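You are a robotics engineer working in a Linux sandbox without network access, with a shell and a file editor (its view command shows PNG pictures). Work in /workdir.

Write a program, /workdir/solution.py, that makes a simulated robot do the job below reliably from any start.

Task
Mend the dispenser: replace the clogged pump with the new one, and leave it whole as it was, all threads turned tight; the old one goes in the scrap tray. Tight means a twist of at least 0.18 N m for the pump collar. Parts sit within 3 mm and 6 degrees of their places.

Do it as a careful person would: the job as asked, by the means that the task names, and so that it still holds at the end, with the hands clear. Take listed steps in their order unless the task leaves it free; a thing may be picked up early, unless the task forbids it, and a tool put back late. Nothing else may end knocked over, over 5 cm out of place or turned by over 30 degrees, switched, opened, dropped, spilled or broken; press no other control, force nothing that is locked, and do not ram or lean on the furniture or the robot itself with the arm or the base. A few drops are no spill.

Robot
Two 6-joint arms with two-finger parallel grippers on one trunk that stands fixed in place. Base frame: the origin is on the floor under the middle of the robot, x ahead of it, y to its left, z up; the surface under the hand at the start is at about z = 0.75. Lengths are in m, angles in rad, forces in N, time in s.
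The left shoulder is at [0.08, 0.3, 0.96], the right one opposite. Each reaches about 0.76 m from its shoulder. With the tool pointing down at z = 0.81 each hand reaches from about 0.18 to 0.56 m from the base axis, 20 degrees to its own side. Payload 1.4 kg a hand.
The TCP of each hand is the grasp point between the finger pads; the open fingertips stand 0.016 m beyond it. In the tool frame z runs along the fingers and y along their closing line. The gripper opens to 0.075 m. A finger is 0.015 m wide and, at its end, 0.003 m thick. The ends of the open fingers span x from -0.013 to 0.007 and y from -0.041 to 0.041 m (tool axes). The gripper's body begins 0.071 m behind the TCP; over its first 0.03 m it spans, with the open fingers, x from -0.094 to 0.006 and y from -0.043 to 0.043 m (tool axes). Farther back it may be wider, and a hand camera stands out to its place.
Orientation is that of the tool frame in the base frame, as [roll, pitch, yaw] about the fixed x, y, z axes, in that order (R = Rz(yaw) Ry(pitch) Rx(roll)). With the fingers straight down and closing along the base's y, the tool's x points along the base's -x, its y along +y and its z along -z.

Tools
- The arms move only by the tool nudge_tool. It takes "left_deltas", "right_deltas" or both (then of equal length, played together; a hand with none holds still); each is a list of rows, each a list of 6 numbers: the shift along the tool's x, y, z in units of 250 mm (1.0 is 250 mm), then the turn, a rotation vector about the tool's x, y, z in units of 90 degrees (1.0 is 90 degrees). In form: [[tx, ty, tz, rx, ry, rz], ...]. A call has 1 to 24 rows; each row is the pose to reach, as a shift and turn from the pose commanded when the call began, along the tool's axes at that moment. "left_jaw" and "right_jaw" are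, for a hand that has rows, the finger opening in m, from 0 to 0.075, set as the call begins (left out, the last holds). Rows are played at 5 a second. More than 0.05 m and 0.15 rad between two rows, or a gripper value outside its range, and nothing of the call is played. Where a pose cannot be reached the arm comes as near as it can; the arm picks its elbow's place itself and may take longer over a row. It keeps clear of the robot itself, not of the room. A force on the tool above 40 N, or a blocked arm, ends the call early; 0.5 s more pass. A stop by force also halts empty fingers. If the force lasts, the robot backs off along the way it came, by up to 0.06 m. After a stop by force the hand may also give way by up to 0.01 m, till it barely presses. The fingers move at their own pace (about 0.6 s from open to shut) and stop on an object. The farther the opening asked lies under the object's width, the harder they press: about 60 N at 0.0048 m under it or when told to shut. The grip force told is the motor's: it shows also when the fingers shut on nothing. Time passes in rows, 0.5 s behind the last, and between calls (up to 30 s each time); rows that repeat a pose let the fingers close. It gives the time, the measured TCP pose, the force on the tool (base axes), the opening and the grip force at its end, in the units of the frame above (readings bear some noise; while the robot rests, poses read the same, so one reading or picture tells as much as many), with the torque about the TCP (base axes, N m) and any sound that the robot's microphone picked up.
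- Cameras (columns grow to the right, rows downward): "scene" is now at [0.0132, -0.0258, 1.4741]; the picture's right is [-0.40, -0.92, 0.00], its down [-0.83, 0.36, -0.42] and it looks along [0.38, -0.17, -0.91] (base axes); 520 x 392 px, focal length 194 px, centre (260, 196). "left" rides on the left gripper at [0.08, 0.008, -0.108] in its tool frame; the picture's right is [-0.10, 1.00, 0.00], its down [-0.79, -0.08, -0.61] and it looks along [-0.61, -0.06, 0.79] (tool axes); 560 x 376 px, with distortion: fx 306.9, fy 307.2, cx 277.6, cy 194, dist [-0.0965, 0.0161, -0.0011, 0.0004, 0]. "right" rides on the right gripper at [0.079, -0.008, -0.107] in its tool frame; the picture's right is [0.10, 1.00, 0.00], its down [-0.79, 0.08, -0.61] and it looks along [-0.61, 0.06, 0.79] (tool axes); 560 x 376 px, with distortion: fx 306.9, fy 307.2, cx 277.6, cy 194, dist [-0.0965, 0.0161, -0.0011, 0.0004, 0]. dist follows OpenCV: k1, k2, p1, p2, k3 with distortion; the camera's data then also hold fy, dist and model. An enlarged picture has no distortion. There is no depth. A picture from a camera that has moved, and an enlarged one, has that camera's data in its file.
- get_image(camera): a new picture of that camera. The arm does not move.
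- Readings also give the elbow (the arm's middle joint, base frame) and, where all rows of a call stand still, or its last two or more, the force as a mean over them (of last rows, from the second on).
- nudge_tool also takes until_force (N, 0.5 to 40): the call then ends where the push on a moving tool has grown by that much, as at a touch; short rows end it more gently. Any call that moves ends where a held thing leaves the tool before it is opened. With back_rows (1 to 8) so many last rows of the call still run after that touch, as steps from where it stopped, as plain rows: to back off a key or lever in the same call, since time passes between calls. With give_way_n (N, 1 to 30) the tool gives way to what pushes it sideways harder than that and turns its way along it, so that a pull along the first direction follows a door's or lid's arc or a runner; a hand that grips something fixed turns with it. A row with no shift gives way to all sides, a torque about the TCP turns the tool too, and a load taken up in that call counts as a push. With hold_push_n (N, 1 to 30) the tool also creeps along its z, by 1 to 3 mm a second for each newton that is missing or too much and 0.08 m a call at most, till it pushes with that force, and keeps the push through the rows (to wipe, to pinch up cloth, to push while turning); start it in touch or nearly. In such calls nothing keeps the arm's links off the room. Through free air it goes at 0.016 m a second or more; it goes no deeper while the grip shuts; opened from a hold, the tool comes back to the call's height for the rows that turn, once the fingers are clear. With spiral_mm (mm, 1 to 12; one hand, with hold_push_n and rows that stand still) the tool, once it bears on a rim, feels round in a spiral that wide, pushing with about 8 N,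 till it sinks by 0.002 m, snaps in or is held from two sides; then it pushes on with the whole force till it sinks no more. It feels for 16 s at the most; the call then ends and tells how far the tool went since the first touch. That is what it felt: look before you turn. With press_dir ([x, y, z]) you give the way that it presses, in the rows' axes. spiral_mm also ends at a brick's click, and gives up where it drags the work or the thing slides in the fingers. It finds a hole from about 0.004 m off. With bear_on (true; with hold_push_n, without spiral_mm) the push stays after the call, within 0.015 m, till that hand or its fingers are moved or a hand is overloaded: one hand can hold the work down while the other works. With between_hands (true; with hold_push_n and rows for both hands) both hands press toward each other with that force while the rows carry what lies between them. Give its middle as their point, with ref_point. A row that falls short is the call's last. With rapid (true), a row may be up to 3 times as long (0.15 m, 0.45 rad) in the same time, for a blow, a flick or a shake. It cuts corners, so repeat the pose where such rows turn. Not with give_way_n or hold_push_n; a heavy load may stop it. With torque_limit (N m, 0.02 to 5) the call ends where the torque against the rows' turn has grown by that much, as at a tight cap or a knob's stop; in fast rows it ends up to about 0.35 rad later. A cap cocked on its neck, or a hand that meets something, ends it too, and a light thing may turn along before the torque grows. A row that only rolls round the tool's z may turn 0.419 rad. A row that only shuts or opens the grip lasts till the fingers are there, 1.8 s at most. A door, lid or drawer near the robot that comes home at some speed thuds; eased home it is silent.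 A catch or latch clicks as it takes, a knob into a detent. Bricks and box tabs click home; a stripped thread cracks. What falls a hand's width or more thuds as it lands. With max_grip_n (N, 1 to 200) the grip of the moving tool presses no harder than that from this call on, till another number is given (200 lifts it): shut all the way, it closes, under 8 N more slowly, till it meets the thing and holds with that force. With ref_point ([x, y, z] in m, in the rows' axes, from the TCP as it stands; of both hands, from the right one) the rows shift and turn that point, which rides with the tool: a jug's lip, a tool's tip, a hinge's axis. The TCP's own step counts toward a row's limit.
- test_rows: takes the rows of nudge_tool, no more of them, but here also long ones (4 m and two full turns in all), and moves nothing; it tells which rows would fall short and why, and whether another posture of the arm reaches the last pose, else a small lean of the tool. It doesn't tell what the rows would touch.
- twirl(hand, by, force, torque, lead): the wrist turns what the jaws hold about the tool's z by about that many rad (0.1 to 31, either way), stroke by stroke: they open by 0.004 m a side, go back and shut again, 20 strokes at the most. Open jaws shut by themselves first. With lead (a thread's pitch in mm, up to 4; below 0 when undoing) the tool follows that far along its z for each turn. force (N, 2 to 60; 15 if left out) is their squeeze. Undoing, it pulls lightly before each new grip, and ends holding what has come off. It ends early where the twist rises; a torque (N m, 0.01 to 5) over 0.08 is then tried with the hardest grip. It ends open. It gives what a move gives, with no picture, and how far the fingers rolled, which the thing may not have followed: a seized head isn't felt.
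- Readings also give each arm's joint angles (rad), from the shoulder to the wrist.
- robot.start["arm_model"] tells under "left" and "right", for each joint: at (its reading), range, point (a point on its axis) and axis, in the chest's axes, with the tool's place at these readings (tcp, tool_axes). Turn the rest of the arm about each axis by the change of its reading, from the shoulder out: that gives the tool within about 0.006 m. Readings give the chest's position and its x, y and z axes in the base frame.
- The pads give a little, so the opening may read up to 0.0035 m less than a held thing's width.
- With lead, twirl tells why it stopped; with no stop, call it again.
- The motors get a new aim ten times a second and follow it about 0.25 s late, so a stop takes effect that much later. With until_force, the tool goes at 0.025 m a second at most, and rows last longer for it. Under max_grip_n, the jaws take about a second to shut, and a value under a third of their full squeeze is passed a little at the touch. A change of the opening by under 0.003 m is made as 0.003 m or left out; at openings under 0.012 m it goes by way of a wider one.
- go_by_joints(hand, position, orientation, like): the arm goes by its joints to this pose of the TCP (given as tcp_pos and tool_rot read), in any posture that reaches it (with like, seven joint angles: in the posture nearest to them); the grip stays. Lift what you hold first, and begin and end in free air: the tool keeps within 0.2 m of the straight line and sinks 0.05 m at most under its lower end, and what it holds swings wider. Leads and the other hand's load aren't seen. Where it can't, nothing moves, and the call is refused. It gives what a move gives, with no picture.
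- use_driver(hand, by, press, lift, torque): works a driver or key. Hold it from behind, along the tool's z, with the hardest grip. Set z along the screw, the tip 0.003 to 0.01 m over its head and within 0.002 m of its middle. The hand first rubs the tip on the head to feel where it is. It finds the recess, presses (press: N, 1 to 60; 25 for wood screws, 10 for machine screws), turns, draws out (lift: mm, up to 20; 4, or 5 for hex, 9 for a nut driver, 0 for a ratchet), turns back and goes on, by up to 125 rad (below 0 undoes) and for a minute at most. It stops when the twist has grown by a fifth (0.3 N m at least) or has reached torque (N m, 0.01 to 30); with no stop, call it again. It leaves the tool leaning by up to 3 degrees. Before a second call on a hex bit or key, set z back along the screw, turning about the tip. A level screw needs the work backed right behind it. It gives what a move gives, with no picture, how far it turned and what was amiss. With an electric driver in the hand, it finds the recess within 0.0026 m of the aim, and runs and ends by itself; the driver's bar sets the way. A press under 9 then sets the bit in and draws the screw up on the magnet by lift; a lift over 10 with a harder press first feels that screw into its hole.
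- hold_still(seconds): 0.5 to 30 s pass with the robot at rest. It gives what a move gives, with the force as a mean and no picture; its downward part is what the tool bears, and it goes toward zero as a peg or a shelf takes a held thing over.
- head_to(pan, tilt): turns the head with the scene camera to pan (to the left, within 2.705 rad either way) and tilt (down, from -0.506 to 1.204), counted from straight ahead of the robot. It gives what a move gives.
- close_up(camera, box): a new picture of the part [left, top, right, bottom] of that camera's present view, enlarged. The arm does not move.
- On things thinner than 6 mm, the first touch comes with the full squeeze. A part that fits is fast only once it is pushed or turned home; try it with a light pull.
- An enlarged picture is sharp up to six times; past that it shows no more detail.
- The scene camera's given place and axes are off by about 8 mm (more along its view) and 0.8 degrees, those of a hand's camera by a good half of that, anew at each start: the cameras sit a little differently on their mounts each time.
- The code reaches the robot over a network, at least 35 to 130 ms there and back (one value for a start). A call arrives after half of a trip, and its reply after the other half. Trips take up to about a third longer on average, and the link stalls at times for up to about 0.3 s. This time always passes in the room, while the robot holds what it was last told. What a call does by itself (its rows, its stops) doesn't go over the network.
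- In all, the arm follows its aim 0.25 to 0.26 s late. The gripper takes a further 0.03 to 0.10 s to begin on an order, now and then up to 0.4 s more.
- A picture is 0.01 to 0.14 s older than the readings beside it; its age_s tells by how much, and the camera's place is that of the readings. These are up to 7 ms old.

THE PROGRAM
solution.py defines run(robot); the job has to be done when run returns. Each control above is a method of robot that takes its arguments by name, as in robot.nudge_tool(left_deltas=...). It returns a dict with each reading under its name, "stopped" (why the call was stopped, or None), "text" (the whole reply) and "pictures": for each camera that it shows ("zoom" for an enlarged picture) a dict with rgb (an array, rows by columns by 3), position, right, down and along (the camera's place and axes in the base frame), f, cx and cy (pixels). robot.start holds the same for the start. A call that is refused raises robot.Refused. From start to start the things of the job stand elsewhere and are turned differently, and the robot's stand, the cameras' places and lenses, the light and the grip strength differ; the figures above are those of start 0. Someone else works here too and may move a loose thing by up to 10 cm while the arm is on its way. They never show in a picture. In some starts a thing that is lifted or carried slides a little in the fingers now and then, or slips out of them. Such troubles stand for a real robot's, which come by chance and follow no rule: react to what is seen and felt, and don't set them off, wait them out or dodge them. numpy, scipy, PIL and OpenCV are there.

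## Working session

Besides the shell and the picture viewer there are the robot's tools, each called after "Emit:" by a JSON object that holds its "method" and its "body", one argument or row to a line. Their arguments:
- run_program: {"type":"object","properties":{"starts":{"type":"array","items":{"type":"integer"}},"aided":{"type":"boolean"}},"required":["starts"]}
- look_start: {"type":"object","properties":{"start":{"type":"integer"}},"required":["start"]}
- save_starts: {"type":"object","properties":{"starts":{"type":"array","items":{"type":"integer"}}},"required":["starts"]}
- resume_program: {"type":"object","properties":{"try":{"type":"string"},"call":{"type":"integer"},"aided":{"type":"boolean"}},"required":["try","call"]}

Start 0 reads:
t: 0.0
left_tcp_pos: [0.3987, 0.3006, 0.8842]
left_tool_rot: [3.138, 0.002, 3.138]
left_contact_force: [-0.9, -1.0, -0.4]
left_moment: [-0.05, 0.0, 0.0]
left_width: 0.075
left_grip_force: 0.1
left_joint angles: [0.0, 0.471, 0.0, 1.623, 1.045, 1.574, -0.002]
left_elbow: [0.2001, 0.2999, 1.1949]
right_tcp_pos: [0.3919, -0.2971, 0.8842]
right_tool_rot: [3.121, -0.026, -3.14]
right_contact_force: [0.0, -0.7, -0.3]
right_moment: [0.03, -0.02, 0.0]
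right_width: 0.075
right_grip_force: 0.0
right_joint angles: [-0.002, 0.473, 0.0, 1.627, 1.068, 1.55, -0.003]
right_elbow: [0.2001, -0.2999, 1.1952]
chest position: [0.0, 0.0001, 0.9599]
chest axes: [[1.0, 0.0, 0.0], [0.0, 1.0, 0.0], [0.0, 0.0, 1.0]]
head pan, tilt: [-0.41, 1.141]
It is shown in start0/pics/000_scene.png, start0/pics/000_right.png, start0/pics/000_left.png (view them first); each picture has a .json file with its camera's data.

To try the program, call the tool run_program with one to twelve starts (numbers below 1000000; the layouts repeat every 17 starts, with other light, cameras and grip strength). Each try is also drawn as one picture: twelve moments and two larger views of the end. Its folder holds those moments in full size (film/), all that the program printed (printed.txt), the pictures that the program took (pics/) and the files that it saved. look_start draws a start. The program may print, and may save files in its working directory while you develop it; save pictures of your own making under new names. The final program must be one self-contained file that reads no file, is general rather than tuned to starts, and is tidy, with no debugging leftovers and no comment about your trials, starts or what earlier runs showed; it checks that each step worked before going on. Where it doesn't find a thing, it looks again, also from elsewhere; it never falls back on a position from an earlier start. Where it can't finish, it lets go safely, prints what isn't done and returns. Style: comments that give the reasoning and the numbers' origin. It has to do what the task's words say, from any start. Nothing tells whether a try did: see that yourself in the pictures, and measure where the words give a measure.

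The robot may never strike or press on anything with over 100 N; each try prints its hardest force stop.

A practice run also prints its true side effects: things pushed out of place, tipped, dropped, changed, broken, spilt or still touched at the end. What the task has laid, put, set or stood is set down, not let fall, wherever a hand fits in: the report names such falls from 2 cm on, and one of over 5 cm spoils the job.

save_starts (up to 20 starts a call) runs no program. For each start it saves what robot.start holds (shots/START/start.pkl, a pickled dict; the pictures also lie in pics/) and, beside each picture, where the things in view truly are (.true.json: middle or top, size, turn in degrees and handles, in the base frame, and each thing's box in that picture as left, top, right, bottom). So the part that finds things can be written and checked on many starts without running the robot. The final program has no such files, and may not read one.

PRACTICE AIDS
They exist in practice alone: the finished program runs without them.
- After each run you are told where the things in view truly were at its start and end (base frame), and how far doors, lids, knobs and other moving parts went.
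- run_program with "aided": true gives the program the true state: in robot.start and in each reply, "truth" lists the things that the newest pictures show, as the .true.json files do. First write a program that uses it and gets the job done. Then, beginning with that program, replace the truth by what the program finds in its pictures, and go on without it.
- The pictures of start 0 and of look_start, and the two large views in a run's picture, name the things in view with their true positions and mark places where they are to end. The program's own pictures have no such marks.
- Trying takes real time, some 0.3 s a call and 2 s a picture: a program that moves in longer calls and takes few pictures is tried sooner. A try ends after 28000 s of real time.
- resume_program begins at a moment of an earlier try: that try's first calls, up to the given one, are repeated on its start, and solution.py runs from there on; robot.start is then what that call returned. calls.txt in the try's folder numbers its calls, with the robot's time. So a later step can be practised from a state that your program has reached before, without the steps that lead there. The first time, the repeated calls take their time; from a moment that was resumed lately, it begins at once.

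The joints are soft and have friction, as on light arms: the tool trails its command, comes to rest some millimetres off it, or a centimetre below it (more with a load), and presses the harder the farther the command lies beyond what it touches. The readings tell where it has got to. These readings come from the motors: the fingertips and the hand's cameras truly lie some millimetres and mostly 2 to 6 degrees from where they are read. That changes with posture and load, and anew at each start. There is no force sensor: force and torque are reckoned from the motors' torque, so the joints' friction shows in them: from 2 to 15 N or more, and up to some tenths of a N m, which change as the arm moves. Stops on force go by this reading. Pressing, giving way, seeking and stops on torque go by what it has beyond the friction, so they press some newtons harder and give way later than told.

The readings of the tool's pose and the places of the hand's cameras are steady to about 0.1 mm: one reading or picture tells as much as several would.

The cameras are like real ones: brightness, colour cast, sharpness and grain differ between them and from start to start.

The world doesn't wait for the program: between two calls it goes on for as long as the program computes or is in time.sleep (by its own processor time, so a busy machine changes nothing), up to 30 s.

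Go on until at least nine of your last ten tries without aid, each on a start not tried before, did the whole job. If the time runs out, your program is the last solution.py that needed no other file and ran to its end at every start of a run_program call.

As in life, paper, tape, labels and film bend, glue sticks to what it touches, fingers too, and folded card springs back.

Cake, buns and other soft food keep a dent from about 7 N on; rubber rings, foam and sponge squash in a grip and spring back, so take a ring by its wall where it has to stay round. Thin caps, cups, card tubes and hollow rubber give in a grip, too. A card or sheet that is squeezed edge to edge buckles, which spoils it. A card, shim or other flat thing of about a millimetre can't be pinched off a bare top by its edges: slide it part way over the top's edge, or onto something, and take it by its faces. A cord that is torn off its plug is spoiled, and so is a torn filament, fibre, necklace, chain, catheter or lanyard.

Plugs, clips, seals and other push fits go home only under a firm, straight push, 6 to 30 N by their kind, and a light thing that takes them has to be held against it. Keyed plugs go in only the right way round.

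```bash
cd /workdir; ls -laR . | head -50; cat start0/pics/*.json; nproc; free -g; python3 -V
```

```text
.:
total 16
drwxr-xr-x  4 agent agent 4096 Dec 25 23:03 .
drwxr-xr-x 22 root  root  4096 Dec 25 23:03 ..
drwxr-xr-x  2 agent agent 4096 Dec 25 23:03 pics
drwxr-xr-x  3 agent agent 4096 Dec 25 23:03 start0

./pics:
total 8
drwxr-xr-x 2 agent agent 4096 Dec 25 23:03 .
drwxr-xr-x 4 agent agent 4096 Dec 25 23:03 ..

./start0:
total 12
drwxr-xr-x 3 agent agent 4096 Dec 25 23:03 .
drwxr-xr-x 4 agent agent 4096 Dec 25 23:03 ..
drwxr-xr-x 2 agent agent 4096 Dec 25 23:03 pics

./start0/pics:
total 856
drwxr-xr-x 2 agent agent   4096 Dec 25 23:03 .
drwxr-xr-x 3 agent agent   4096 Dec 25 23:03 ..
-rw-r--r-- 1 agent agent    278 Jan  1  1970 000_left.json
-rw-r--r-- 1 agent agent 272566 Jan  1  1970 000_left.png
-rw-r--r-- 1 agent agent    278 Jan  1  1970 000_right.json
-rw-r--r-- 1 agent agent 296661 Jan  1  1970 000_right.png
-rw-r--r-- 1 agent agent    200 Jan  1  1970 000_scene.json
-rw-r--r-- 1 agent agent 282427 Jan  1  1970 000_scene.png
{"position": [0.3185, 0.3073, 0.9917], "right": [0.0985, 0.9952, 0.0057], "down": [0.7849, -0.0812, 0.6143], "along": [0.6118, -0.0559, -0.7891], "f": 306.9, "cx": 277.6, "cy": 194.0, "fy": 307.2, "dist": [-0.0965, 0.0161, -0.0011, 0.0004, 0], "model": "radial", "age_s": 0.048}{"position": [0.3151, -0.3075, 0.9938], "right": [-0.0996, 0.9947, 0.0255], "down": [0.8021, 0.0652, 0.5936], "along": [0.5888, 0.0796, -0.8044], "f": 306.9, "cx": 277.6, "cy": 194.0, "fy": 307.2, "dist": [-0.0965, 0.0161, -0.0011, 0.0004, 0], "model": "radial", "age_s": 0.024}{"position": [0.0132, -0.0258, 1.4741], "right": [-0.3986, -0.9171, 0.0], "down": [-0.8339, 0.3624, -0.4163], "along": [0.3818, -0.1659, -0.9092], "f": 194.5, "cx": 260.0, "cy": 196.0, "age_s":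 0.049}2
               total        used        free      shared  buff/cache   available
Mem:               3           0           3           0           0           3
Swap:              0           0           0
Python 3.13.15
```

View /workdir/start0/pics/000_scene.png

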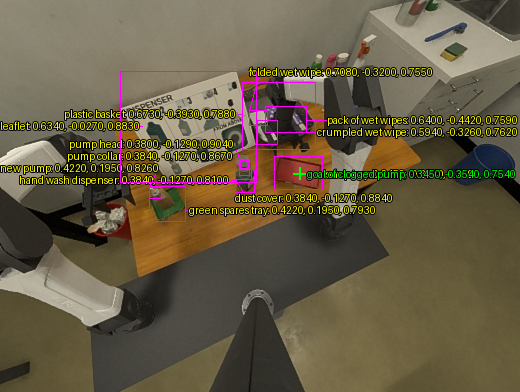

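View /workdir/start0/pics/000_right.png

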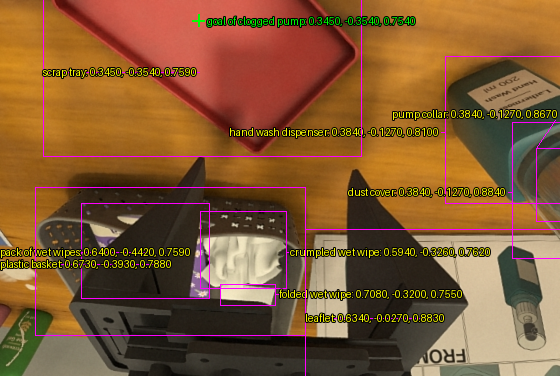

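View /workdir/start0/pics/000_left.png

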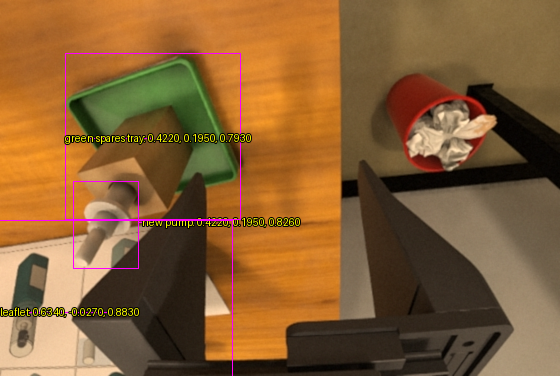

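Emit:
{"method": "save_starts", "body": {
  "starts": [0,1,2,3,4,5,6,7,8,9,10,11,12,13,14,15,16]
}}

```text
shots/0: start.pkl, pics/000_scene.true.json, pics/000_right.true.json, pics/000_left.true.json
shots/1: start.pkl, pics/000_scene.true.json, pics/000_right.true.json, pics/000_left.true.json
shots/2: start.pkl, pics/000_scene.true.json, pics/000_right.true.json, pics/000_left.true.json
shots/3: start.pkl, pics/000_scene.true.json, pics/000_right.true.json, pics/000_left.true.json
shots/4: start.pkl, pics/000_scene.true.json, pics/000_right.true.json, pics/000_left.true.json
shots/5: start.pkl, pics/000_scene.true.json, pics/000_right.true.json, pics/000_left.true.json
shots/6: start.pkl, pics/000_scene.true.json, pics/000_right.true.json, pics/000_left.true.json
shots/7: start.pkl, pics/000_scene.true.json, pics/000_right.true.json, pics/000_left.true.json
shots/8: start.pkl, pics/000_scene.true.json, pics/000_right.true.json, pics/000_left.true.json
shots/9: start.pkl, pics/000_scene.true.json, pics/000_right.true.json, pics/000_left.true.json
shots/10: start.pkl, pics/000_scene.true.json, pics/000_right.true.json, pics/000_left.true.json
shots/11: start.pkl, pics/000_scene.true.json, pics/000_right.true.json, pics/000_left.true.json
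shots/12: start.pkl, pics/000_scene.true.json, pics/000_right.true.json, pics/000_left.true.json
shots/13: start.pkl, pics/000_scene.true.json, pics/000_right.true.json, pics/000_left.true.json
shots/14: start.pkl, pics/000_scene.true.json, pics/000_right.true.json, pics/000_left.true.json
shots/15: start.pkl, pics/000_scene.true.json, pics/000_right.true.json, pics/000_left.true.json
shots/16: start.pkl, pics/000_scene.true.json, pics/000_right.true.json, pics/000_left.true.json
```

```bash
cd /workdir; ls -R shots/0; cat shots/0/pics/000_scene.true.json; echo; python3 -c "
import pickle
d=pickle.load(open('shots/0/start.pkl','rb'))
for k,v in d.items():
    if k=='pictures':
        for c,p in v.items():
            print(c,{kk:(vv if kk!='rgb' else vv.shape) for kk,vv in p.items()})
    else: print(k,':',v)
"; pip list 2>/dev/null
```

```text
shots/0:
pics
start.pkl

shots/0/pics:
000_left.json
000_left.png
000_left.true.json
000_right.json
000_right.png
000_right.true.json
000_scene.json
000_scene.png
000_scene.true.json
{"time_s": 0.0, "things": [{"name": "hand wash dispenser", "centre": [0.384, -0.127, 0.81], "size": [0.058, 0.058, 0.121], "yaw": -57.0, "tilt": 0, "foot_top_z": [0.75, 0.871], "box": [235, 169, 254, 192]}, {"name": "new pump", "centre": [0.422, 0.195, 0.826], "size": [0.027, 0.027, 0.136], "yaw": -82.0, "tilt": 0, "foot_top_z": [0.758, 0.894], "box": [149, 187, 161, 198]}, {"name": "pump head", "centre": [0.38, -0.129, 0.904], "size": [0.022, 0.03, 0.022], "yaw": -57.0, "tilt": 0, "foot_top_z": [0.893, 0.915], "box": [240, 160, 248, 168]}, {"name": "pump collar", "centre": [0.384, -0.127, 0.867], "size": [0.038, 0.038, 0.021], "yaw": -57.0, "tilt": 0, "foot_top_z": [0.857, 0.878], "box": [239, 165, 249, 175]}, {"name": "dust cover", "centre": [0.384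, -0.127, 0.884], "size": [0.054, 0.054, 0.078], "yaw": -57.0, "tilt": 0, "foot_top_z": [0.845, 0.923], "box": [235, 155, 251, 179]}, {"name": "disp scrap", "top": [0.345, -0.354, 0.754], "size": [0.184, 0.114], "yaw": -127.0}, {"name": "scrap tray", "centre": [0.345, -0.354, 0.759], "size": [0.19, 0.12, 0.018], "yaw": -127.0, "tilt": 0, "foot_top_z": [0.75, 0.768], "box": [274, 156, 322, 189]}, {"name": "green spares tray", "centre": [0.422, 0.195, 0.793], "size": [0.11, 0.11, 0.086], "yaw": -82.0, "tilt": 0, "foot_top_z": [0.75, 0.836], "box": [149, 186, 185, 221]}, {"name": "crumpled wet wipe", "centre": [0.594, -0.326, 0.762], "corners": [[0.651, -0.299, 0.753], [0.528, -0.287, 0.778], [0.536, -0.356, 0.76], [0.654, -0.367, 0.769]], "top_z": 0.778, "own_corners": [[0.528, -0.287, 0.778], [0.56, -0.363, 0.753], [0.63, -0.38, 0.77], [0.619, -0.283, 0.753]], "lies_open": 0.54, "box": [257, 120, 277, 144]}, {"name": "pack of wet wipes", "centre": [0.64, -0.442, 0.759], "corners": [[0.75, -0.507, 0.76], [0.75, -0.375, 0.76], [0.529, -0.375, 0.76], [0.529, -0.508, 0.76]], "top_z": 0.768, "box": [265, 106, 306, 132]}, {"name": "plastic basket", "centre": [0.673, -0.393, 0.788], "size": [0.264, 0.351, 0.077], "yaw": -90.0, "tilt": 0, "foot_top_z": [0.75, 0.827], "box": [242, 82, 315, 149]}, {"name": "folded wet wipe", "centre": [0.708, -0.32, 0.755], "corners": [[0.749, -0.287, 0.757], [0.674, -0.282, 0.753], [0.67, -0.357, 0.753], [0.744, -0.362, 0.756]], "top_z": 0.761, "own_corners": [[0.675, -0.282, 0.753], [0.674, -0.282, 0.753], [0.675, -0.283, 0.754], [0.676, -0.282, 0.754]], "lies_open": 0.27, "box": [249, 110, 267, 125]}, {"name": "leaflet", "centre": [0.634, -0.027, 0.883], "size": [0.42, 0.193, 0.265], "yaw": -85.0, "tilt": 0, "foot_top_z": [0.75, 1.015], "box": [120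, 71, 256, 182]}]}
stopped : None
text : t: 0.0
left_tcp_pos: [0.3987, 0.3006, 0.8842]
left_tool_rot: [3.138, 0.002, 3.138]
left_contact_force: [-0.9, -1.0, -0.4]
left_moment: [-0.05, 0.0, 0.0]
left_width: 0.075
left_grip_force: 0.1
left_joint angles: [0.0, 0.471, 0.0, 1.623, 1.045, 1.574, -0.002]
left_elbow: [0.2001, 0.2999, 1.1949]
right_tcp_pos: [0.3919, -0.2971, 0.8842]
right_tool_rot: [3.121, -0.026, -3.14]
right_contact_force: [0.0, -0.7, -0.3]
right_moment: [0.03, -0.02, 0.0]
right_width: 0.075
right_grip_force: 0.0
right_joint angles: [-0.002, 0.473, 0.0, 1.627, 1.068, 1.55, -0.003]
right_elbow: [0.2001, -0.2999, 1.1952]
chest position: [0.0, 0.0001, 0.9599]
chest axes: [[1.0, 0.0, 0.0], [0.0, 1.0, 0.0], [0.0, 0.0, 1.0]]
head pan, tilt: [-0.41, 1.141]
t : 0.0
left_tcp_pos : [0.3987, 0.3006, 0.8842]
left_tool_rot : [3.138, 0.002, 3.138]
left_contact_force : [-0.9, -1.0, -0.4]
left_moment : [-0.05, 0.0, 0.0]
left_width : 0.075
left_grip_force : 0.1
left_joint angles : [0.0, 0.471, 0.0, 1.623, 1.045, 1.574, -0.002]
left_elbow : [0.2001, 0.2999, 1.1949]
right_tcp_pos : [0.3919, -0.2971, 0.8842]
right_tool_rot : [3.121, -0.026, -3.14]
right_contact_force : [0.0, -0.7, -0.3]
right_moment : [0.03, -0.02, 0.0]
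right_width : 0.075
right_grip_force : 0.0
right_joint angles : [-0.002, 0.473, 0.0, 1.627, 1.068, 1.55, -0.003]
right_elbow : [0.2001, -0.2999, 1.1952]
chest position : [0.0, 0.0001, 0.9599]
chest axes : [[1.0, 0.0, 0.0], [0.0, 1.0, 0.0], [0.0, 0.0, 1.0]]
head pan, tilt : [-0.41, 1.141]
scene {'position': array([ 0.0132, -0.0258,  1.4741]), 'right': array([-0.3986, -0.9171,  0.    ]), 'down': array([-0.8339,  0.3624, -0.4163]), 'along': array([ 0.3818, -0.1659, -0.9092]), 'f': 194.5, 'cx': 260.0, 'cy': 196.0, 'age_s': 0.049, 'rgb': (392, 520, 3)}
right {'position': array([ 0.3151, -0.3075,  0.9938]), 'right': array([-0.0996,  0.9947,  0.0255]), 'down': array([0.8021, 0.0652, 0.5936]), 'along': array([ 0.5888,  0.0796, -0.8044]), 'f': 306.9, 'cx': 277.6, 'cy': 194.0, 'fy': 307.2, 'dist': array([-0.0965,  0.0161, -0.0011,  0.0004,  0.    ]), 'model': 'radial', 'age_s': 0.024, 'rgb': (376, 560, 3)}
left {'position': array([0.3185, 0.3073, 0.9917]), 'right': array([0.0985, 0.9952, 0.0057]), 'down': array([ 0.7849, -0.0812,  0.6143]), 'along': array([ 0.6118, -0.0559, -0.7891]), 'f': 306.9, 'cx': 277.6, 'cy': 194.0, 'fy': 307.2, 'dist': array([-0.0965,  0.0161, -0.0011,  0.0004,  0.    ]), 'model': 'radial', 'age_s': 0.048, 'rgb': (376, 560, 3)}
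arm_model : {'left': {'at': [0.00052, 0.47106, 0.0, 1.62333, 1.0451, 1.57446, -0.00209], 'range': [[-2.58309, 3.01942], [-1.53589, 2.05949], [0.0, 0.0], [0.03491, 3.05433], [-1.53589, 1.53589], [0.03491, 3.10669], [-2.05949, 2.05949]], 'point': [[0.06, 0.3, -0.0409], [0.08, 0.3, 0.0], [0.08, 0.3, 0.0], [0.1998, 0.2999, 0.2352], [0.442, 0.2998, 0.1647], [0.4816, 0.2998, 0.0908], [0.4422, 0.2999, 0.0554]], 'axis': [[0.0, 0.0, -1.0], [0.0005, 1.0, 0.0], [0.0, 0.0, 0.0], [0.0005, 1.0, 0.0], [0.0005, 1.0, 0.0], [1.0, -0.0005, 0.0021], [-0.0021, -0.0037, 1.0]], 'slides': [False, False, False, False, False, False, False], 'tcp': [0.3985, 0.3005, -0.0757], 'tool_axes': [[-1.0, 0.0026, -0.0021], [0.0026, 1.0, 0.0037], [0.0021, 0.0037, -1.0]]}, 'right': {'at': [-0.00175, 0.47264, 0.0, 1.62717, 1.06832, 1.54968, -0.00297], 'range': [[-2.58309, 3.01942], [-1.53589, 2.05949], [0.0, 0.0], [0.03491, 3.05433], [-1.53589, 1.53589], [0.03491, 3.10669], [-2.05949, 2.05949]], 'point': [[0.06, -0.3, -0.0409], [0.08, -0.3, 0.0], [0.08, -0.3, 0.0], [0.2002, -0.3002, 0.2351], [0.442, -0.3006, 0.1632], [0.4795, -0.3007, 0.0882], [0.4391, -0.2999, 0.054]], 'axis': [[0.0, 0.0, 1.0], [0.0018, 1.0, 0.0], [0.0, 0.0, 0.0], [0.0018, 1.0, 0.0], [0.0018, 1.0, 0.0], [-0.9997, 0.0018, 0.0265], [-0.0264, 0.0212, -0.9994]], 'slides': [False, False, False, False, False, False, False], 'tcp': [0.3916, -0.2972, -0.0758], 'tool_axes': [[-0.9997, -0.0011, 0.0264], [-0.0006, 0.9998, 0.0212], [-0.0264, 0.0212, -0.9994]]}}
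```

```bash
cd /workdir; python3 -c "
import json,pickle
import numpy as np
for s in range(17):
    th={}
    for c in ['scene','left','right']:
        for t in json.load(open(f'shots/{s}/pics/000_{c}.true.json'))['things']:
            th[t['name']]=t
    d=pickle.load(open(f'shots/{s}/start.pkl','rb'))
    print('==',s,d['head pan, tilt'],d['chest position'],d['left_tcp_pos'],d['right_tcp_pos'])
    for n,t in th.items():
        if n in ['hand wash dispenser','new pump','pump head','pump collar','dust cover','scrap tray','green spares tray','leaflet'] or 'disp' in n or 'pump' in n:
            print('  ',n,t.get('centre',t.get('top')),t.get('size'),t.get('yaw'),t.get('foot_top_z'))
    print('   others:',[(n,t.get('centre',[0,0,0])[:2]) for n,t in th.items() if n not in ['hand wash dispenser','new pump','pump head','pump collar','dust cover','scrap tray','green spares tray','leaflet','disp scrap']])
"
python3 -c "
from PIL import Image
W=Image.new('RGB',(520*4,392*3))
for s in range(12):
    W.paste(Image.open(f'/workdir/shots/{s}/pics/000_scene.png'),(520*(s%4),392*(s//4)))
W.save('/workdir/m.png')
"
```

```text
== 0 [-0.41, 1.141] [0.0, 0.0001, 0.9599] [0.3987, 0.3006, 0.8842] [0.3919, -0.2971, 0.8842]
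   hand wash dispenser [0.384, -0.127, 0.81] [0.058, 0.058, 0.121] -57.0 [0.75, 0.871]
   new pump [0.422, 0.195, 0.826] [0.027, 0.027, 0.136] -82.0 [0.758, 0.894]
   pump head [0.38, -0.129, 0.904] [0.022, 0.03, 0.022] -57.0 [0.893, 0.915]
   pump collar [0.384, -0.127, 0.867] [0.038, 0.038, 0.021] -57.0 [0.857, 0.878]
   dust cover [0.384, -0.127, 0.884] [0.054, 0.054, 0.078] -57.0 [0.845, 0.923]
   disp scrap [0.345, -0.354, 0.754] [0.184, 0.114] -127.0 None
   scrap tray [0.345, -0.354, 0.759] [0.19, 0.12, 0.018] -127.0 [0.75, 0.768]
   green spares tray [0.422, 0.195, 0.793] [0.11, 0.11, 0.086] -82.0 [0.75, 0.836]
   leaflet [0.634, -0.027, 0.883] [0.42, 0.193, 0.265] -85.0 [0.75, 1.015]
   others: [('crumpled wet wipe', [0.594, -0.326]), ('pack of wet wipes', [0.64, -0.442]), ('plastic basket', [0.673, -0.393]), ('folded wet wipe', [0.708, -0.32])]
== 1 [-0.112, 1.042] [0.0, 0.0001, 0.96] [0.3976, 0.3002, 0.8956] [0.3992, -0.3007, 0.8834]
   hand wash dispenser [0.407, 0.029, 0.81] [0.058, 0.058, 0.121] -51.0 [0.75, 0.871]
   new pump [0.49, 0.33, 0.826] [0.027, 0.027, 0.136] -56.0 [0.758, 0.894]
   pump head [0.404, 0.027, 0.904] [0.022, 0.03, 0.022] -51.0 [0.893, 0.915]
   pump collar [0.407, 0.029, 0.867] [0.038, 0.038, 0.021] -51.0 [0.857, 0.878]
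   dust cover [0.407, 0.029, 0.884] [0.054, 0.054, 0.078] -51.0 [0.845, 0.923]
   disp scrap [0.433, -0.36, 0.754] [0.184, 0.114] -69.0 None
   scrap tray [0.433, -0.36, 0.759] [0.19, 0.12, 0.018] -69.0 [0.75, 0.768]
   green spares tray [0.49, 0.33, 0.793] [0.11, 0.11, 0.086] -56.0 [0.75, 0.836]
   leaflet [0.75, 0.085, 0.883] [0.42, 0.193, 0.265] -85.0 [0.75, 1.015]
   others: [('crumpled wet wipe', [0.694, -0.226]), ('fresh wet wipe', [0.74, -0.341]), ('pack of wet wipes', [0.74, -0.342]), ('plastic basket', [0.773, -0.293]), ('folded wet wipe', [0.808, -0.22]), ('dish cloth', [0.643, -0.642])]
== 2 [-0.058, 1.047] [0.0001, 0.0, 0.96] [0.3989, 0.3008, 0.8836] [0.402, -0.3028, 0.8824]
   hand wash dispenser [0.459, 0.171, 0.81] [0.058, 0.058, 0.121] -164.0 [0.75, 0.871]
   new pump [0.447, 0.327, 0.826] [0.027, 0.027, 0.136] -67.0 [0.758, 0.894]
   pump head [0.458, 0.175, 0.904] [0.022, 0.03, 0.022] -164.0 [0.893, 0.915]
   pump collar [0.459, 0.171, 0.867] [0.038, 0.038, 0.021] -164.0 [0.857, 0.878]
   dust cover [0.459, 0.171, 0.884] [0.054, 0.054, 0.078] -164.0 [0.845, 0.923]
   clogged pump [0.459, 0.171, 0.839] [0.027, 0.027, 0.136] -164.0 [0.771, 0.907]
   disp scrap [0.367, -0.294, 0.754] [0.184, 0.114] -105.0 None
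   green spares tray [0.446, 0.327, 0.793] [0.11, 0.11, 0.086] -67.0 [0.75, 0.836]
   scrap tray [0.367, -0.294, 0.759] [0.19, 0.12, 0.018] -105.0 [0.75, 0.768]
   leaflet [0.719, 0.16, 0.883] [0.42, 0.193, 0.265] -90.0 [0.75, 1.015]
   others: [('clogged pump', [0.459, 0.171]), ('crumpled wet wipe', [0.644, -0.226]), ('fresh wet wipe', [0.69, -0.341]), ('pack of wet wipes', [0.69, -0.342]), ('plastic basket', [0.723, -0.293]), ('folded wet wipe', [0.758, -0.22]), ('dish cloth', [0.593, -0.642])]
== 3 [-0.126, 0.899] [0.0001, -0.0001, 0.96] [0.3986, 0.301, 0.8831] [0.3944, -0.3001, 0.8841]
   hand wash dispenser [0.434, -0.132, 0.81] [0.058, 0.058, 0.121] -73.0 [0.75, 0.871]
   new pump [0.547, 0.206, 0.826] [0.027, 0.027, 0.136] -64.0 [0.758, 0.894]
   pump head [0.43, -0.133, 0.904] [0.022, 0.03, 0.022] -73.0 [0.893, 0.915]
   pump collar [0.434, -0.132, 0.867] [0.038, 0.038, 0.021] -73.0 [0.857, 0.878]
   dust cover [0.434, -0.132, 0.884] [0.054, 0.054, 0.078] -73.0 [0.845, 0.923]
   clogged pump [0.434, -0.132, 0.839] [0.027, 0.027, 0.136] -73.0 [0.771, 0.907]
   disp scrap [0.478, -0.396, 0.754] [0.184, 0.114] -74.0 None
   scrap tray [0.478, -0.396, 0.759] [0.19, 0.12, 0.018] -74.0 [0.75, 0.768]
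   green spares tray [0.547, 0.206, 0.793] [0.11, 0.11, 0.086] -64.0 [0.75, 0.836]
   leaflet [0.754, 0.03, 0.883] [0.42, 0.193, 0.265] -93.0 [0.75, 1.015]
   others: [('clogged pump', [0.434, -0.132]), ('crumpled wet wipe', [0.694, -0.326]), ('pack of wet wipes', [0.74, -0.442]), ('plastic basket', [0.773, -0.393]), ('folded wet wipe', [0.808, -0.32])]
== 4 [0.326, 0.894] [0.0002, 0.0001, 0.9598] [0.4012, 0.3001, 0.8828] [0.3987, -0.2995, 0.8833]
   hand wash dispenser [0.5, 0.136, 0.81] [0.058, 0.058, 0.121] -47.0 [0.75, 0.871]
   pump head [0.496, 0.133, 0.904] [0.022, 0.03, 0.022] -47.0 [0.893, 0.915]
   pump collar [0.5, 0.136, 0.867] [0.038, 0.038, 0.021] -47.0 [0.857, 0.878]
   dust cover [0.5, 0.136, 0.884] [0.054, 0.054, 0.078] -47.0 [0.845, 0.923]
   clogged pump [0.5, 0.136, 0.839] [0.027, 0.027, 0.136] -47.0 [0.771, 0.907]
   disp scrap [0.452, -0.176, 0.754] [0.184, 0.114] -101.0 None
   green spares tray [0.508, 0.401, 0.793] [0.11, 0.11, 0.086] -125.0 [0.75, 0.836]
   scrap tray [0.452, -0.176, 0.759] [0.19, 0.12, 0.018] -101.0 [0.75, 0.768]
   leaflet [0.724, 0.231, 0.883] [0.42, 0.193, 0.265] -88.0 [0.75, 1.015]
   others: [('clogged pump', [0.5, 0.136]), ('crumpled wet wipe', [0.694, -0.176]), ('fresh wet wipe', [0.74, -0.291]), ('pack of wet wipes', [0.74, -0.292]), ('plastic basket', [0.773, -0.243]), ('dish cloth', [0.643, -0.592]), ('folded wet wipe', [0.808, -0.17])]
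== 5 [0.244, 1.025] [0.0, 0.0002, 0.9599] [0.3988, 0.3006, 0.8836] [0.3986, -0.3026, 0.8837]
   hand wash dispenser [0.435, 0.193, 0.81] [0.058, 0.058, 0.121] -123.0 [0.75, 0.871]
   new pump [0.483, 0.355, 0.826] [0.027, 0.027, 0.136] -76.0 [0.758, 0.894]
   pump head [0.432, 0.195, 0.904] [0.022, 0.03, 0.022] -123.0 [0.893, 0.915]
   pump collar [0.435, 0.193, 0.867] [0.038, 0.038, 0.021] -123.0 [0.857, 0.878]
   dust cover [0.435, 0.193, 0.884] [0.054, 0.054, 0.078] -123.0 [0.845, 0.923]
   clogged pump [0.435, 0.193, 0.839] [0.027, 0.027, 0.136] -123.0 [0.771, 0.907]
   disp scrap [0.457, -0.265, 0.754] [0.184, 0.114] -91.0 None
   green spares tray [0.483, 0.354, 0.793] [0.11, 0.11, 0.086] -76.0 [0.75, 0.836]
   scrap tray [0.457, -0.265, 0.759] [0.19, 0.12, 0.018] -91.0 [0.75, 0.768]
   leaflet [0.693, 0.123, 0.883] [0.42, 0.193, 0.265] -87.0 [0.75, 1.015]
   others: [('clogged pump', [0.435, 0.193]), ('crumpled wet wipe', [0.644, -0.226]), ('fresh wet wipe', [0.69, -0.341]), ('pack of wet wipes', [0.69, -0.342]), ('plastic basket', [0.723, -0.293]), ('folded wet wipe', [0.758, -0.22]), ('dish cloth', [0.593, -0.642])]
== 6 [-0.087, 1.086] [-0.0, -0.0001, 0.96] [0.3952, 0.2987, 0.8888] [0.3989, -0.3022, 0.8833]
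   hand wash dispenser [0.408, 0.053, 0.81] [0.058, 0.058, 0.121] -99.0 [0.75, 0.871]
   new pump [0.451, 0.292, 0.826] [0.027, 0.027, 0.136] -67.0 [0.758, 0.894]
   pump head [0.404, 0.054, 0.904] [0.022, 0.03, 0.022] -99.0 [0.893, 0.915]
   pump collar [0.408, 0.053, 0.867] [0.038, 0.038, 0.021] -99.0 [0.857, 0.878]
   dust cover [0.408, 0.053, 0.884] [0.054, 0.054, 0.078] -99.0 [0.845, 0.923]
   disp scrap [0.37, -0.369, 0.754] [0.184, 0.114] -59.0 None
   green spares tray [0.451, 0.292, 0.793] [0.11, 0.11, 0.086] -67.0 [0.75, 0.836]
   scrap tray [0.37, -0.369, 0.759] [0.19, 0.12, 0.018] -59.0 [0.75, 0.768]
   leaflet [0.678, 0.12, 0.883] [0.42, 0.193, 0.265] -93.0 [0.75, 1.015]
   others: [('crumpled wet wipe', [0.644, -0.276]), ('fresh wet wipe', [0.69, -0.391]), ('pack of wet wipes', [0.69, -0.392]), ('plastic basket', [0.723, -0.343]), ('folded wet wipe', [0.758, -0.27])]
== 7 [0.218, 1.065] [-0.0001, 0.0002, 0.9599] [0.399, 0.3022, 0.8838] [0.3987, -0.3021, 0.8832]
   hand wash dispenser [0.3, 0.167, 0.81] [0.058, 0.058, 0.121] -66.0 [0.75, 0.871]
   new pump [0.397, 0.393, 0.826] [0.027, 0.027, 0.136] -59.0 [0.758, 0.894]
   pump head [0.296, 0.165, 0.904] [0.022, 0.03, 0.022] -66.0 [0.893, 0.915]
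   pump collar [0.3, 0.167, 0.867] [0.038, 0.038, 0.021] -66.0 [0.857, 0.878]
   dust cover [0.3, 0.167, 0.884] [0.054, 0.054, 0.078] -66.0 [0.845, 0.923]
   disp scrap [0.347, -0.179, 0.754] [0.184, 0.114] -85.0 None
   green spares tray [0.397, 0.393, 0.793] [0.11, 0.11, 0.086] -59.0 [0.75, 0.836]
   scrap tray [0.347, -0.179, 0.759] [0.19, 0.12, 0.018] -85.0 [0.75, 0.768]
   leaflet [0.648, 0.222, 0.883] [0.42, 0.193, 0.265] -92.0 [0.75, 1.015]
   others: [('crumpled wet wipe', [0.594, -0.176]), ('fresh wet wipe', [0.64, -0.291]), ('pack of wet wipes', [0.64, -0.292]), ('plastic basket', [0.673, -0.243]), ('dish cloth', [0.543, -0.592]), ('folded wet wipe', [0.708, -0.17]), ('elbow rub bottle', [0.801, 0.171])]
== 8 [-0.391, 1.166] [0.0001, 0.0, 0.9602] [0.3984, 0.3027, 0.8836] [0.3992, -0.302, 0.8836]
   hand wash dispenser [0.341, -0.074, 0.81] [0.058, 0.058, 0.121] -81.0 [0.75, 0.871]
   new pump [0.409, 0.167, 0.826] [0.027, 0.027, 0.136] -57.0 [0.758, 0.894]
   pump head [0.337, -0.074, 0.904] [0.022, 0.03, 0.022] -81.0 [0.893, 0.915]
   pump collar [0.341, -0.074, 0.867] [0.038, 0.038, 0.021] -81.0 [0.857, 0.878]
   dust cover [0.341, -0.074, 0.884] [0.054, 0.054, 0.078] -81.0 [0.845, 0.923]
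   disp scrap [0.332, -0.357, 0.754] [0.184, 0.114] -88.0 None
   scrap tray [0.332, -0.357, 0.759] [0.19, 0.12, 0.018] -88.0 [0.75, 0.768]
   green spares tray [0.409, 0.167, 0.793] [0.11, 0.11, 0.086] -57.0 [0.75, 0.836]
   leaflet [0.643, 0.093, 0.883] [0.42, 0.193, 0.265] -84.0 [0.75, 1.015]
   others: [('crumpled wet wipe', [0.594, -0.326]), ('pack of wet wipes', [0.64, -0.442]), ('plastic basket', [0.673, -0.393]), ('folded wet wipe', [0.708, -0.32])]
== 9 [0.051, 0.862] [-0.0001, 0.0002, 0.96] [0.3989, 0.2996, 0.8841] [0.3988, -0.3002, 0.8837]
   hand wash dispenser [0.505, 0.114, 0.81] [0.058, 0.058, 0.121] -49.0 [0.75, 0.871]
   new pump [0.553, 0.345, 0.826] [0.027, 0.027, 0.136] -94.0 [0.758, 0.894]
   pump head [0.502, 0.112, 0.904] [0.022, 0.03, 0.022] -49.0 [0.893, 0.915]
   pump collar [0.505, 0.114, 0.867] [0.038, 0.038, 0.021] -49.0 [0.857, 0.878]
   dust cover [0.505, 0.114, 0.884] [0.054, 0.054, 0.078] -49.0 [0.845, 0.923]
   clogged pump [0.505, 0.114, 0.839] [0.027, 0.027, 0.136] -49.0 [0.771, 0.907]
   disp scrap [0.493, -0.332, 0.754] [0.184, 0.114] -81.0 None
   scrap tray [0.493, -0.332, 0.759] [0.19, 0.12, 0.018] -81.0 [0.75, 0.768]
   green spares tray [0.553, 0.345, 0.793] [0.11, 0.11, 0.086] -94.0 [0.75, 0.836]
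   leaflet [0.762, 0.21, 0.883] [0.42, 0.193, 0.265] -89.0 [0.75, 1.015]
   others: [('clogged pump', [0.505, 0.114]), ('crumpled wet wipe', [0.744, -0.226]), ('fresh wet wipe', [0.79, -0.341]), ('pack of wet wipes', [0.79, -0.342]), ('plastic basket', [0.823, -0.293])]
== 10 [-0.052, 1.04] [-0.0, -0.0001, 0.9599] [0.3071, 0.3019, 0.8837] [0.3994, -0.3018, 0.8834]
   hand wash dispenser [0.462, 0.227, 0.81] [0.058, 0.058, 0.121] -67.0 [0.75, 0.871]
   new pump [0.579, 0.306, 0.826] [0.027, 0.027, 0.136] -84.0 [0.758, 0.894]
   pump head [0.458, 0.225, 0.904] [0.022, 0.03, 0.022] -67.0 [0.893, 0.915]
   pump collar [0.462, 0.227, 0.867] [0.038, 0.038, 0.021] -67.0 [0.857, 0.878]
   dust cover [0.462, 0.227, 0.884] [0.054, 0.054, 0.078] -67.0 [0.845, 0.923]
   disp scrap [0.465, -0.294, 0.754] [0.184, 0.114] -64.0 None
   scrap tray [0.465, -0.294, 0.759] [0.19, 0.12, 0.018] -64.0 [0.75, 0.768]
   green spares tray [0.579, 0.306, 0.793] [0.11, 0.11, 0.086] -84.0 [0.75, 0.836]
   others: [('crumpled wet wipe', [0.694, -0.176]), ('fresh wet wipe', [0.74, -0.291]), ('pack of wet wipes', [0.74, -0.292]), ('plastic basket', [0.773, -0.243]), ('dish cloth', [0.643, -0.592]), ('folded wet wipe', [0.808, -0.17])]
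== 11 [-0.019, 1.026] [0.0001, -0.0001, 0.9601] [0.3999, 0.2999, 0.8838] [0.399, -0.3015, 0.8835]
   hand wash dispenser [0.531, 0.244, 0.81] [0.058, 0.058, 0.121] -48.0 [0.75, 0.871]
   pump head [0.528, 0.241, 0.904] [0.022, 0.03, 0.022] -48.0 [0.893, 0.915]
   pump collar [0.531, 0.244, 0.867] [0.038, 0.038, 0.021] -48.0 [0.857, 0.878]
   dust cover [0.531, 0.244, 0.884] [0.054, 0.054, 0.078] -48.0 [0.845, 0.923]
   clogged pump [0.531, 0.244, 0.839] [0.027, 0.027, 0.136] -48.0 [0.771, 0.907]
   disp scrap [0.415, -0.298, 0.754] [0.184, 0.114] -118.0 None
   scrap tray [0.415, -0.298, 0.759] [0.19, 0.12, 0.018] -118.0 [0.75, 0.768]
   green spares tray [0.5, 0.4, 0.793] [0.11, 0.11, 0.086] -96.0 [0.75, 0.836]
   leaflet [0.701, 0.131, 0.883] [0.42, 0.193, 0.265] -93.0 [0.75, 1.015]
   others: [('clogged pump', [0.531, 0.244]), ('crumpled wet wipe', [0.644, -0.176]), ('fresh wet wipe', [0.69, -0.291]), ('pack of wet wipes', [0.69, -0.292]), ('plastic basket', [0.723, -0.243]), ('dish cloth', [0.593, -0.592]), ('folded wet wipe', [0.758, -0.17])]
== 12 [-0.344, 1.091] [-0.0, -0.0001, 0.9599] [0.3996, 0.3, 0.8904] [0.3969, -0.3024, 0.8883]
   hand wash dispenser [0.417, -0.098, 0.81] [0.058, 0.058, 0.121] -54.0 [0.75, 0.871]
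   new pump [0.393, 0.188, 0.826] [0.027, 0.027, 0.136] -77.0 [0.758, 0.894]
   pump head [0.413, -0.101, 0.904] [0.022, 0.03, 0.022] -54.0 [0.893, 0.915]
   pump collar [0.417, -0.098, 0.867] [0.038, 0.038, 0.021] -54.0 [0.857, 0.878]
   dust cover [0.417, -0.098, 0.884] [0.054, 0.054, 0.078] -54.0 [0.845, 0.923]
   disp scrap [0.377, -0.457, 0.754] [0.184, 0.114] -99.0 None
   green spares tray [0.393, 0.188, 0.793] [0.11, 0.11, 0.086] -77.0 [0.75, 0.836]
   scrap tray [0.377, -0.457, 0.759] [0.19, 0.12, 0.018] -99.0 [0.75, 0.768]
   leaflet [0.646, 0.023, 0.883] [0.42, 0.193, 0.265] -90.0 [0.75, 1.015]
   others: [('crumpled wet wipe', [0.594, -0.326]), ('fresh wet wipe', [0.64, -0.441]), ('pack of wet wipes', [0.64, -0.442]), ('plastic basket', [0.673, -0.393]), ('folded wet wipe', [0.708, -0.32])]
== 13 [-0.038, 1.028] [0.0, -0.0001, 0.9599] [0.3994, 0.3033, 0.8833] [0.3943, -0.3023, 0.884]
   hand wash dispenser [0.489, 0.082, 0.81] [0.058, 0.058, 0.121] -160.0 [0.75, 0.871]
   new pump [0.491, 0.288, 0.826] [0.027, 0.027, 0.136] -67.0 [0.758, 0.894]
   pump head [0.488, 0.086, 0.904] [0.022, 0.03, 0.022] -160.0 [0.893, 0.915]
   pump collar [0.489, 0.082, 0.867] [0.038, 0.038, 0.021] -160.0 [0.857, 0.878]
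   dust cover [0.489, 0.082, 0.884] [0.054, 0.054, 0.078] -160.0 [0.845, 0.923]
   disp scrap [0.371, -0.328, 0.754] [0.184, 0.114] -84.0 None
   scrap tray [0.371, -0.328, 0.759] [0.19, 0.12, 0.018] -84.0 [0.75, 0.768]
   green spares tray [0.491, 0.288, 0.793] [0.11, 0.11, 0.086] -67.0 [0.75, 0.836]
   leaflet [0.709, 0.031, 0.883] [0.42, 0.193, 0.265] -91.0 [0.75, 1.015]
   others: [('crumpled wet wipe', [0.644, -0.276]), ('fresh wet wipe', [0.69, -0.391]), ('pack of wet wipes', [0.69, -0.392]), ('plastic basket', [0.723, -0.343]), ('folded wet wipe', [0.758, -0.27])]
== 14 [-0.002, 1.082] [-0.0001, 0.0001, 0.96] [0.3073, 0.2984, 0.8845] [0.3988, -0.2972, 0.8838]
   hand wash dispenser [0.451, 0.198, 0.81] [0.058, 0.058, 0.121] -114.0 [0.75, 0.871]
   new pump [0.425, 0.348, 0.826] [0.027, 0.027, 0.136] -80.0 [0.758, 0.894]
   pump head [0.447, 0.2, 0.904] [0.022, 0.03, 0.022] -114.0 [0.893, 0.915]
   pump collar [0.451, 0.198, 0.867] [0.038, 0.038, 0.021] -114.0 [0.857, 0.878]
   dust cover [0.451, 0.198, 0.884] [0.054, 0.054, 0.078] -114.0 [0.845, 0.923]
   disp scrap [0.33, -0.266, 0.754] [0.184, 0.114] -120.0 None
   scrap tray [0.33, -0.266, 0.759] [0.19, 0.12, 0.018] -120.0 [0.75, 0.768]
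   green spares tray [0.425, 0.348, 0.793] [0.11, 0.11, 0.086] -80.0 [0.75, 0.836]
   leaflet [0.611, 0.161, 0.883] [0.42, 0.193, 0.265] -90.0 [0.75, 1.015]
   others: [('crumpled wet wipe', [0.594, -0.176]), ('fresh wet wipe', [0.64, -0.291]), ('pack of wet wipes', [0.64, -0.292]), ('plastic basket', [0.673, -0.243]), ('dish cloth', [0.543, -0.592]), ('folded wet wipe', [0.708, -0.17])]
== 15 [0.11, 1.073] [-0.0, 0.0, 0.96] [0.3986, 0.2982, 0.8833] [0.4016, -0.3021, 0.8835]
   hand wash dispenser [0.394, 0.18, 0.81] [0.058, 0.058, 0.121] -31.0 [0.75, 0.871]
   new pump [0.465, 0.445, 0.826] [0.027, 0.027, 0.136] -74.0 [0.758, 0.894]
   pump head [0.392, 0.176, 0.904] [0.022, 0.03, 0.022] -31.0 [0.893, 0.915]
   pump collar [0.394, 0.18, 0.867] [0.038, 0.038, 0.021] -31.0 [0.857, 0.878]
   dust cover [0.394, 0.18, 0.884] [0.054, 0.054, 0.078] -31.0 [0.845, 0.923]
   clogged pump [0.394, 0.18, 0.839] [0.027, 0.027, 0.136] -31.0 [0.771, 0.907]
   disp scrap [0.43, -0.233, 0.754] [0.184, 0.114] -79.0 None
   scrap tray [0.43, -0.233, 0.759] [0.19, 0.12, 0.018] -79.0 [0.75, 0.768]
   green spares tray [0.465, 0.445, 0.793] [0.11, 0.11, 0.086] -74.0 [0.75, 0.836]
   leaflet [0.68, 0.179, 0.883] [0.42, 0.193, 0.265] -86.0 [0.75, 1.015]
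   others: [('clogged pump', [0.394, 0.18]), ('fresh wet wipe', [0.69, -0.241]), ('pack of wet wipes', [0.69, -0.242]), ('crumpled wet wipe', [0.644, -0.126]), ('dish cloth', [0.593, -0.542]), ('plastic basket', [0.723, -0.193]), ('folded wet wipe', [0.758, -0.12])]
== 16 [-0.216, 1.201] [-0.0001, 0.0, 0.9601] [0.392, 0.2997, 0.8902] [0.3996, -0.2976, 0.8838]
   hand wash dispenser [0.364, 0.158, 0.81] [0.058, 0.058, 0.121] -74.0 [0.75, 0.871]
   new pump [0.429, 0.296, 0.826] [0.027, 0.027, 0.136] -56.0 [0.758, 0.894]
   pump head [0.36, 0.157, 0.904] [0.022, 0.03, 0.022] -74.0 [0.893, 0.915]
   pump collar [0.364, 0.158, 0.867] [0.038, 0.038, 0.021] -74.0 [0.857, 0.878]
   dust cover [0.364, 0.158, 0.884] [0.054, 0.054, 0.078] -74.0 [0.845, 0.923]
   clogged pump [0.364, 0.158, 0.839] [0.027, 0.027, 0.136] -74.0 [0.771, 0.907]
   disp scrap [0.381, -0.265, 0.754] [0.184, 0.114] -72.0 None
   green spares tray [0.429, 0.296, 0.793] [0.11, 0.11, 0.086] -56.0 [0.75, 0.836]
   scrap tray [0.381, -0.265, 0.759] [0.19, 0.12, 0.018] -72.0 [0.75, 0.768]
   leaflet [0.624, 0.113, 0.883] [0.42, 0.193, 0.265] -90.0 [0.75, 1.015]
   others: [('clogged pump', [0.364, 0.158]), ('crumpled wet wipe', [0.594, -0.276]), ('fresh wet wipe', [0.64, -0.391]), ('pack of wet wipes', [0.64, -0.392]), ('plastic basket', [0.673, -0.343]), ('folded wet wipe', [0.708, -0.27]), ('dish cloth', [0.543, -0.692])]
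```

View /workdir/m.png

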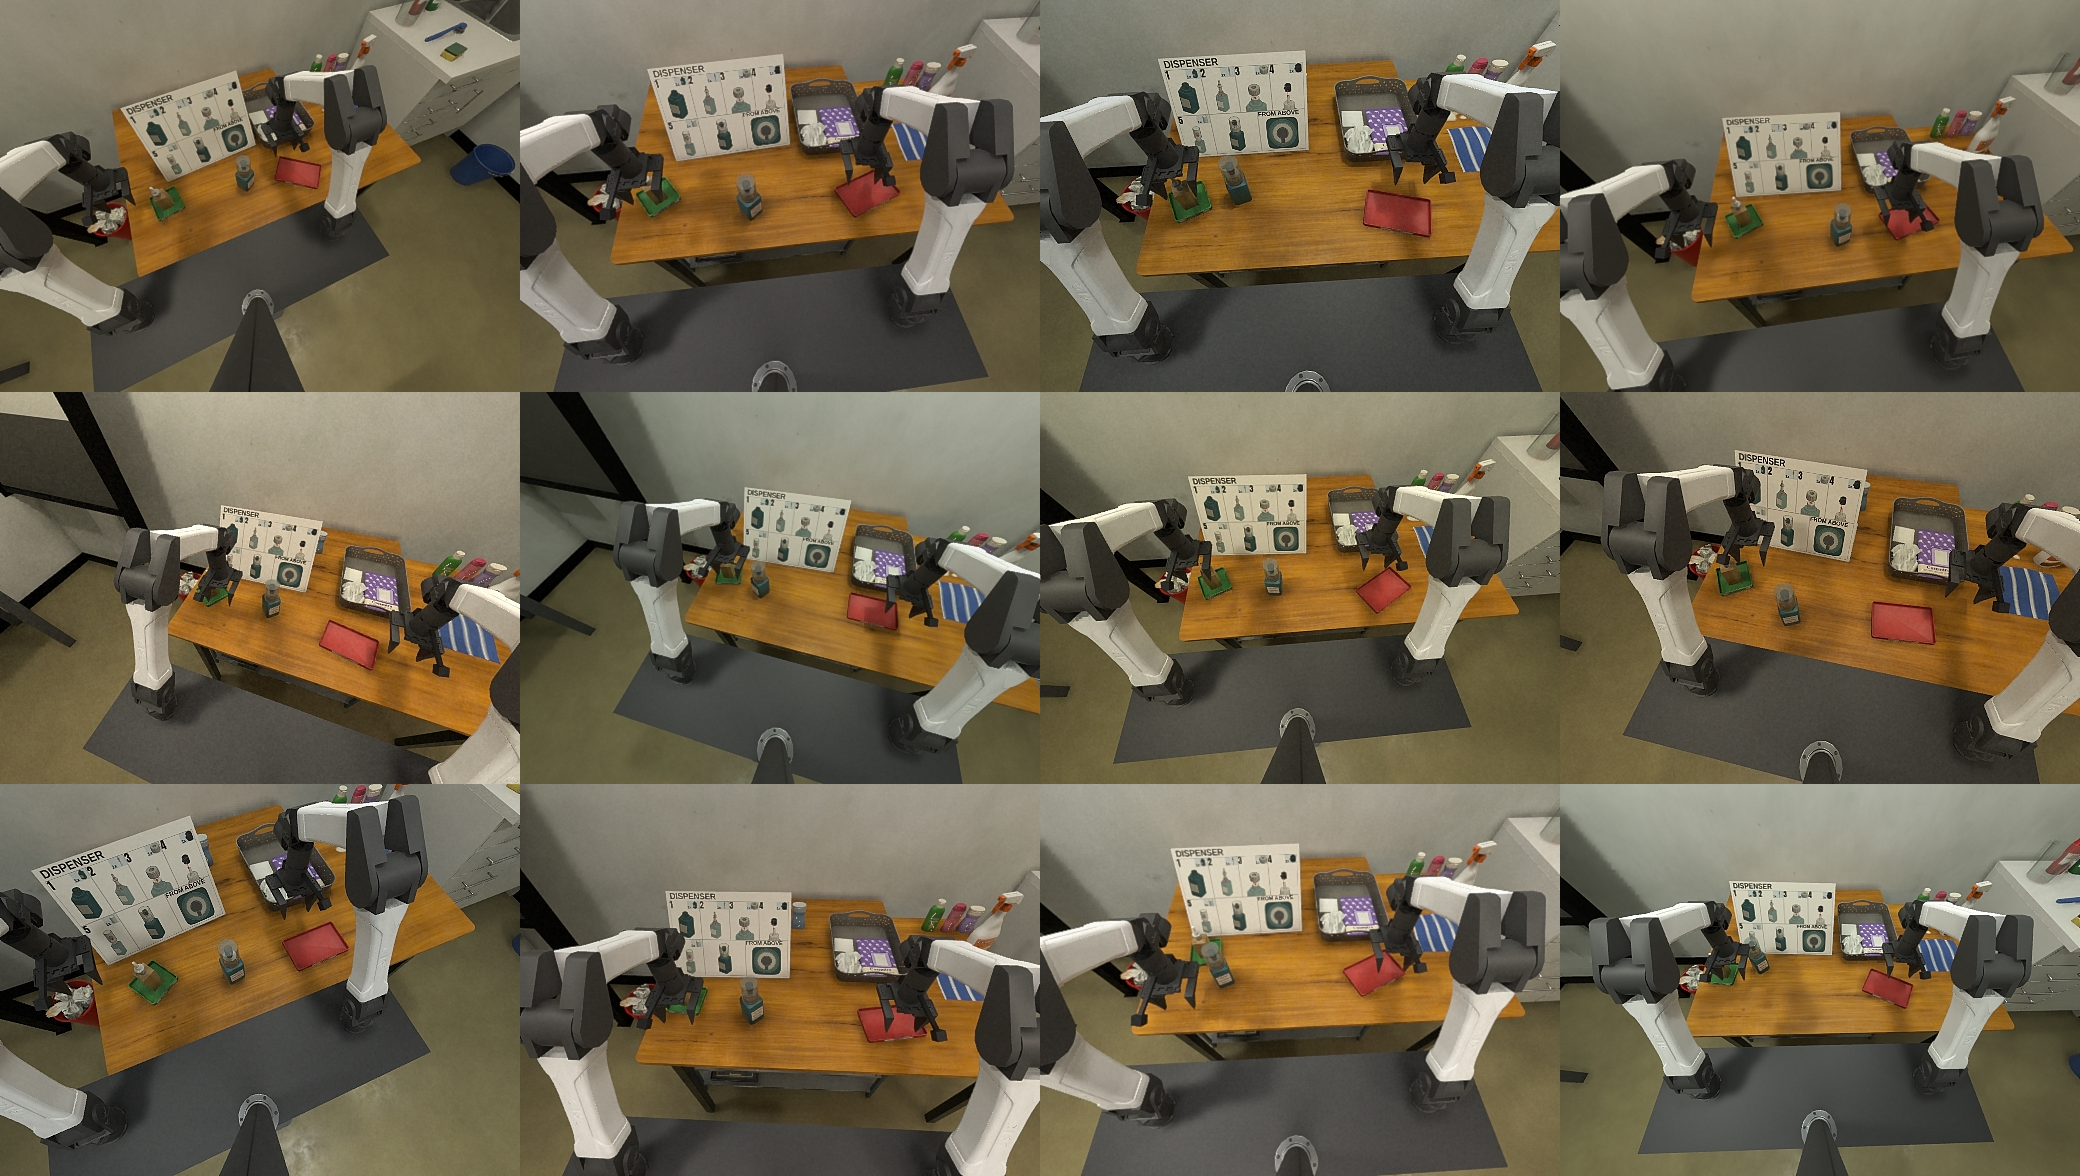

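```bash
cd /workdir; cat > solution.py <<'EOF'
import numpy as np, pickle
from PIL import Image
def run(robot):
    print(dir(robot))
    th={t['name']:t for t in robot.start['truth']['things']} if isinstance(robot.start['truth'],dict) and 'things' in robot.start['truth'] else robot.start['truth']
    print(th)
    r=robot.close_up(camera='scene',box=[125,50,275,165])
    print({k:v for k,v in r.items() if k not in('pictures','truth')})
    print({k:{kk:(vv if kk!='rgb' else vv.shape) for kk,vv in v.items()} for k,v in r['pictures'].items()})
    r=robot.close_up(camera='scene',box=[125,60,205,120])
    r=robot.close_up(camera='scene',box=[195,55,275,115])
    r=robot.close_up(camera='scene',box=[135,105,215,165])
    r=robot.close_up(camera='scene',box=[195,100,275,160])
    r=robot.close_up(camera='scene',box=[190,168,270,228])
    r=robot.close_up(camera='scene',box=[100,168,180,228])
EOF
```

```text
(no output)
```

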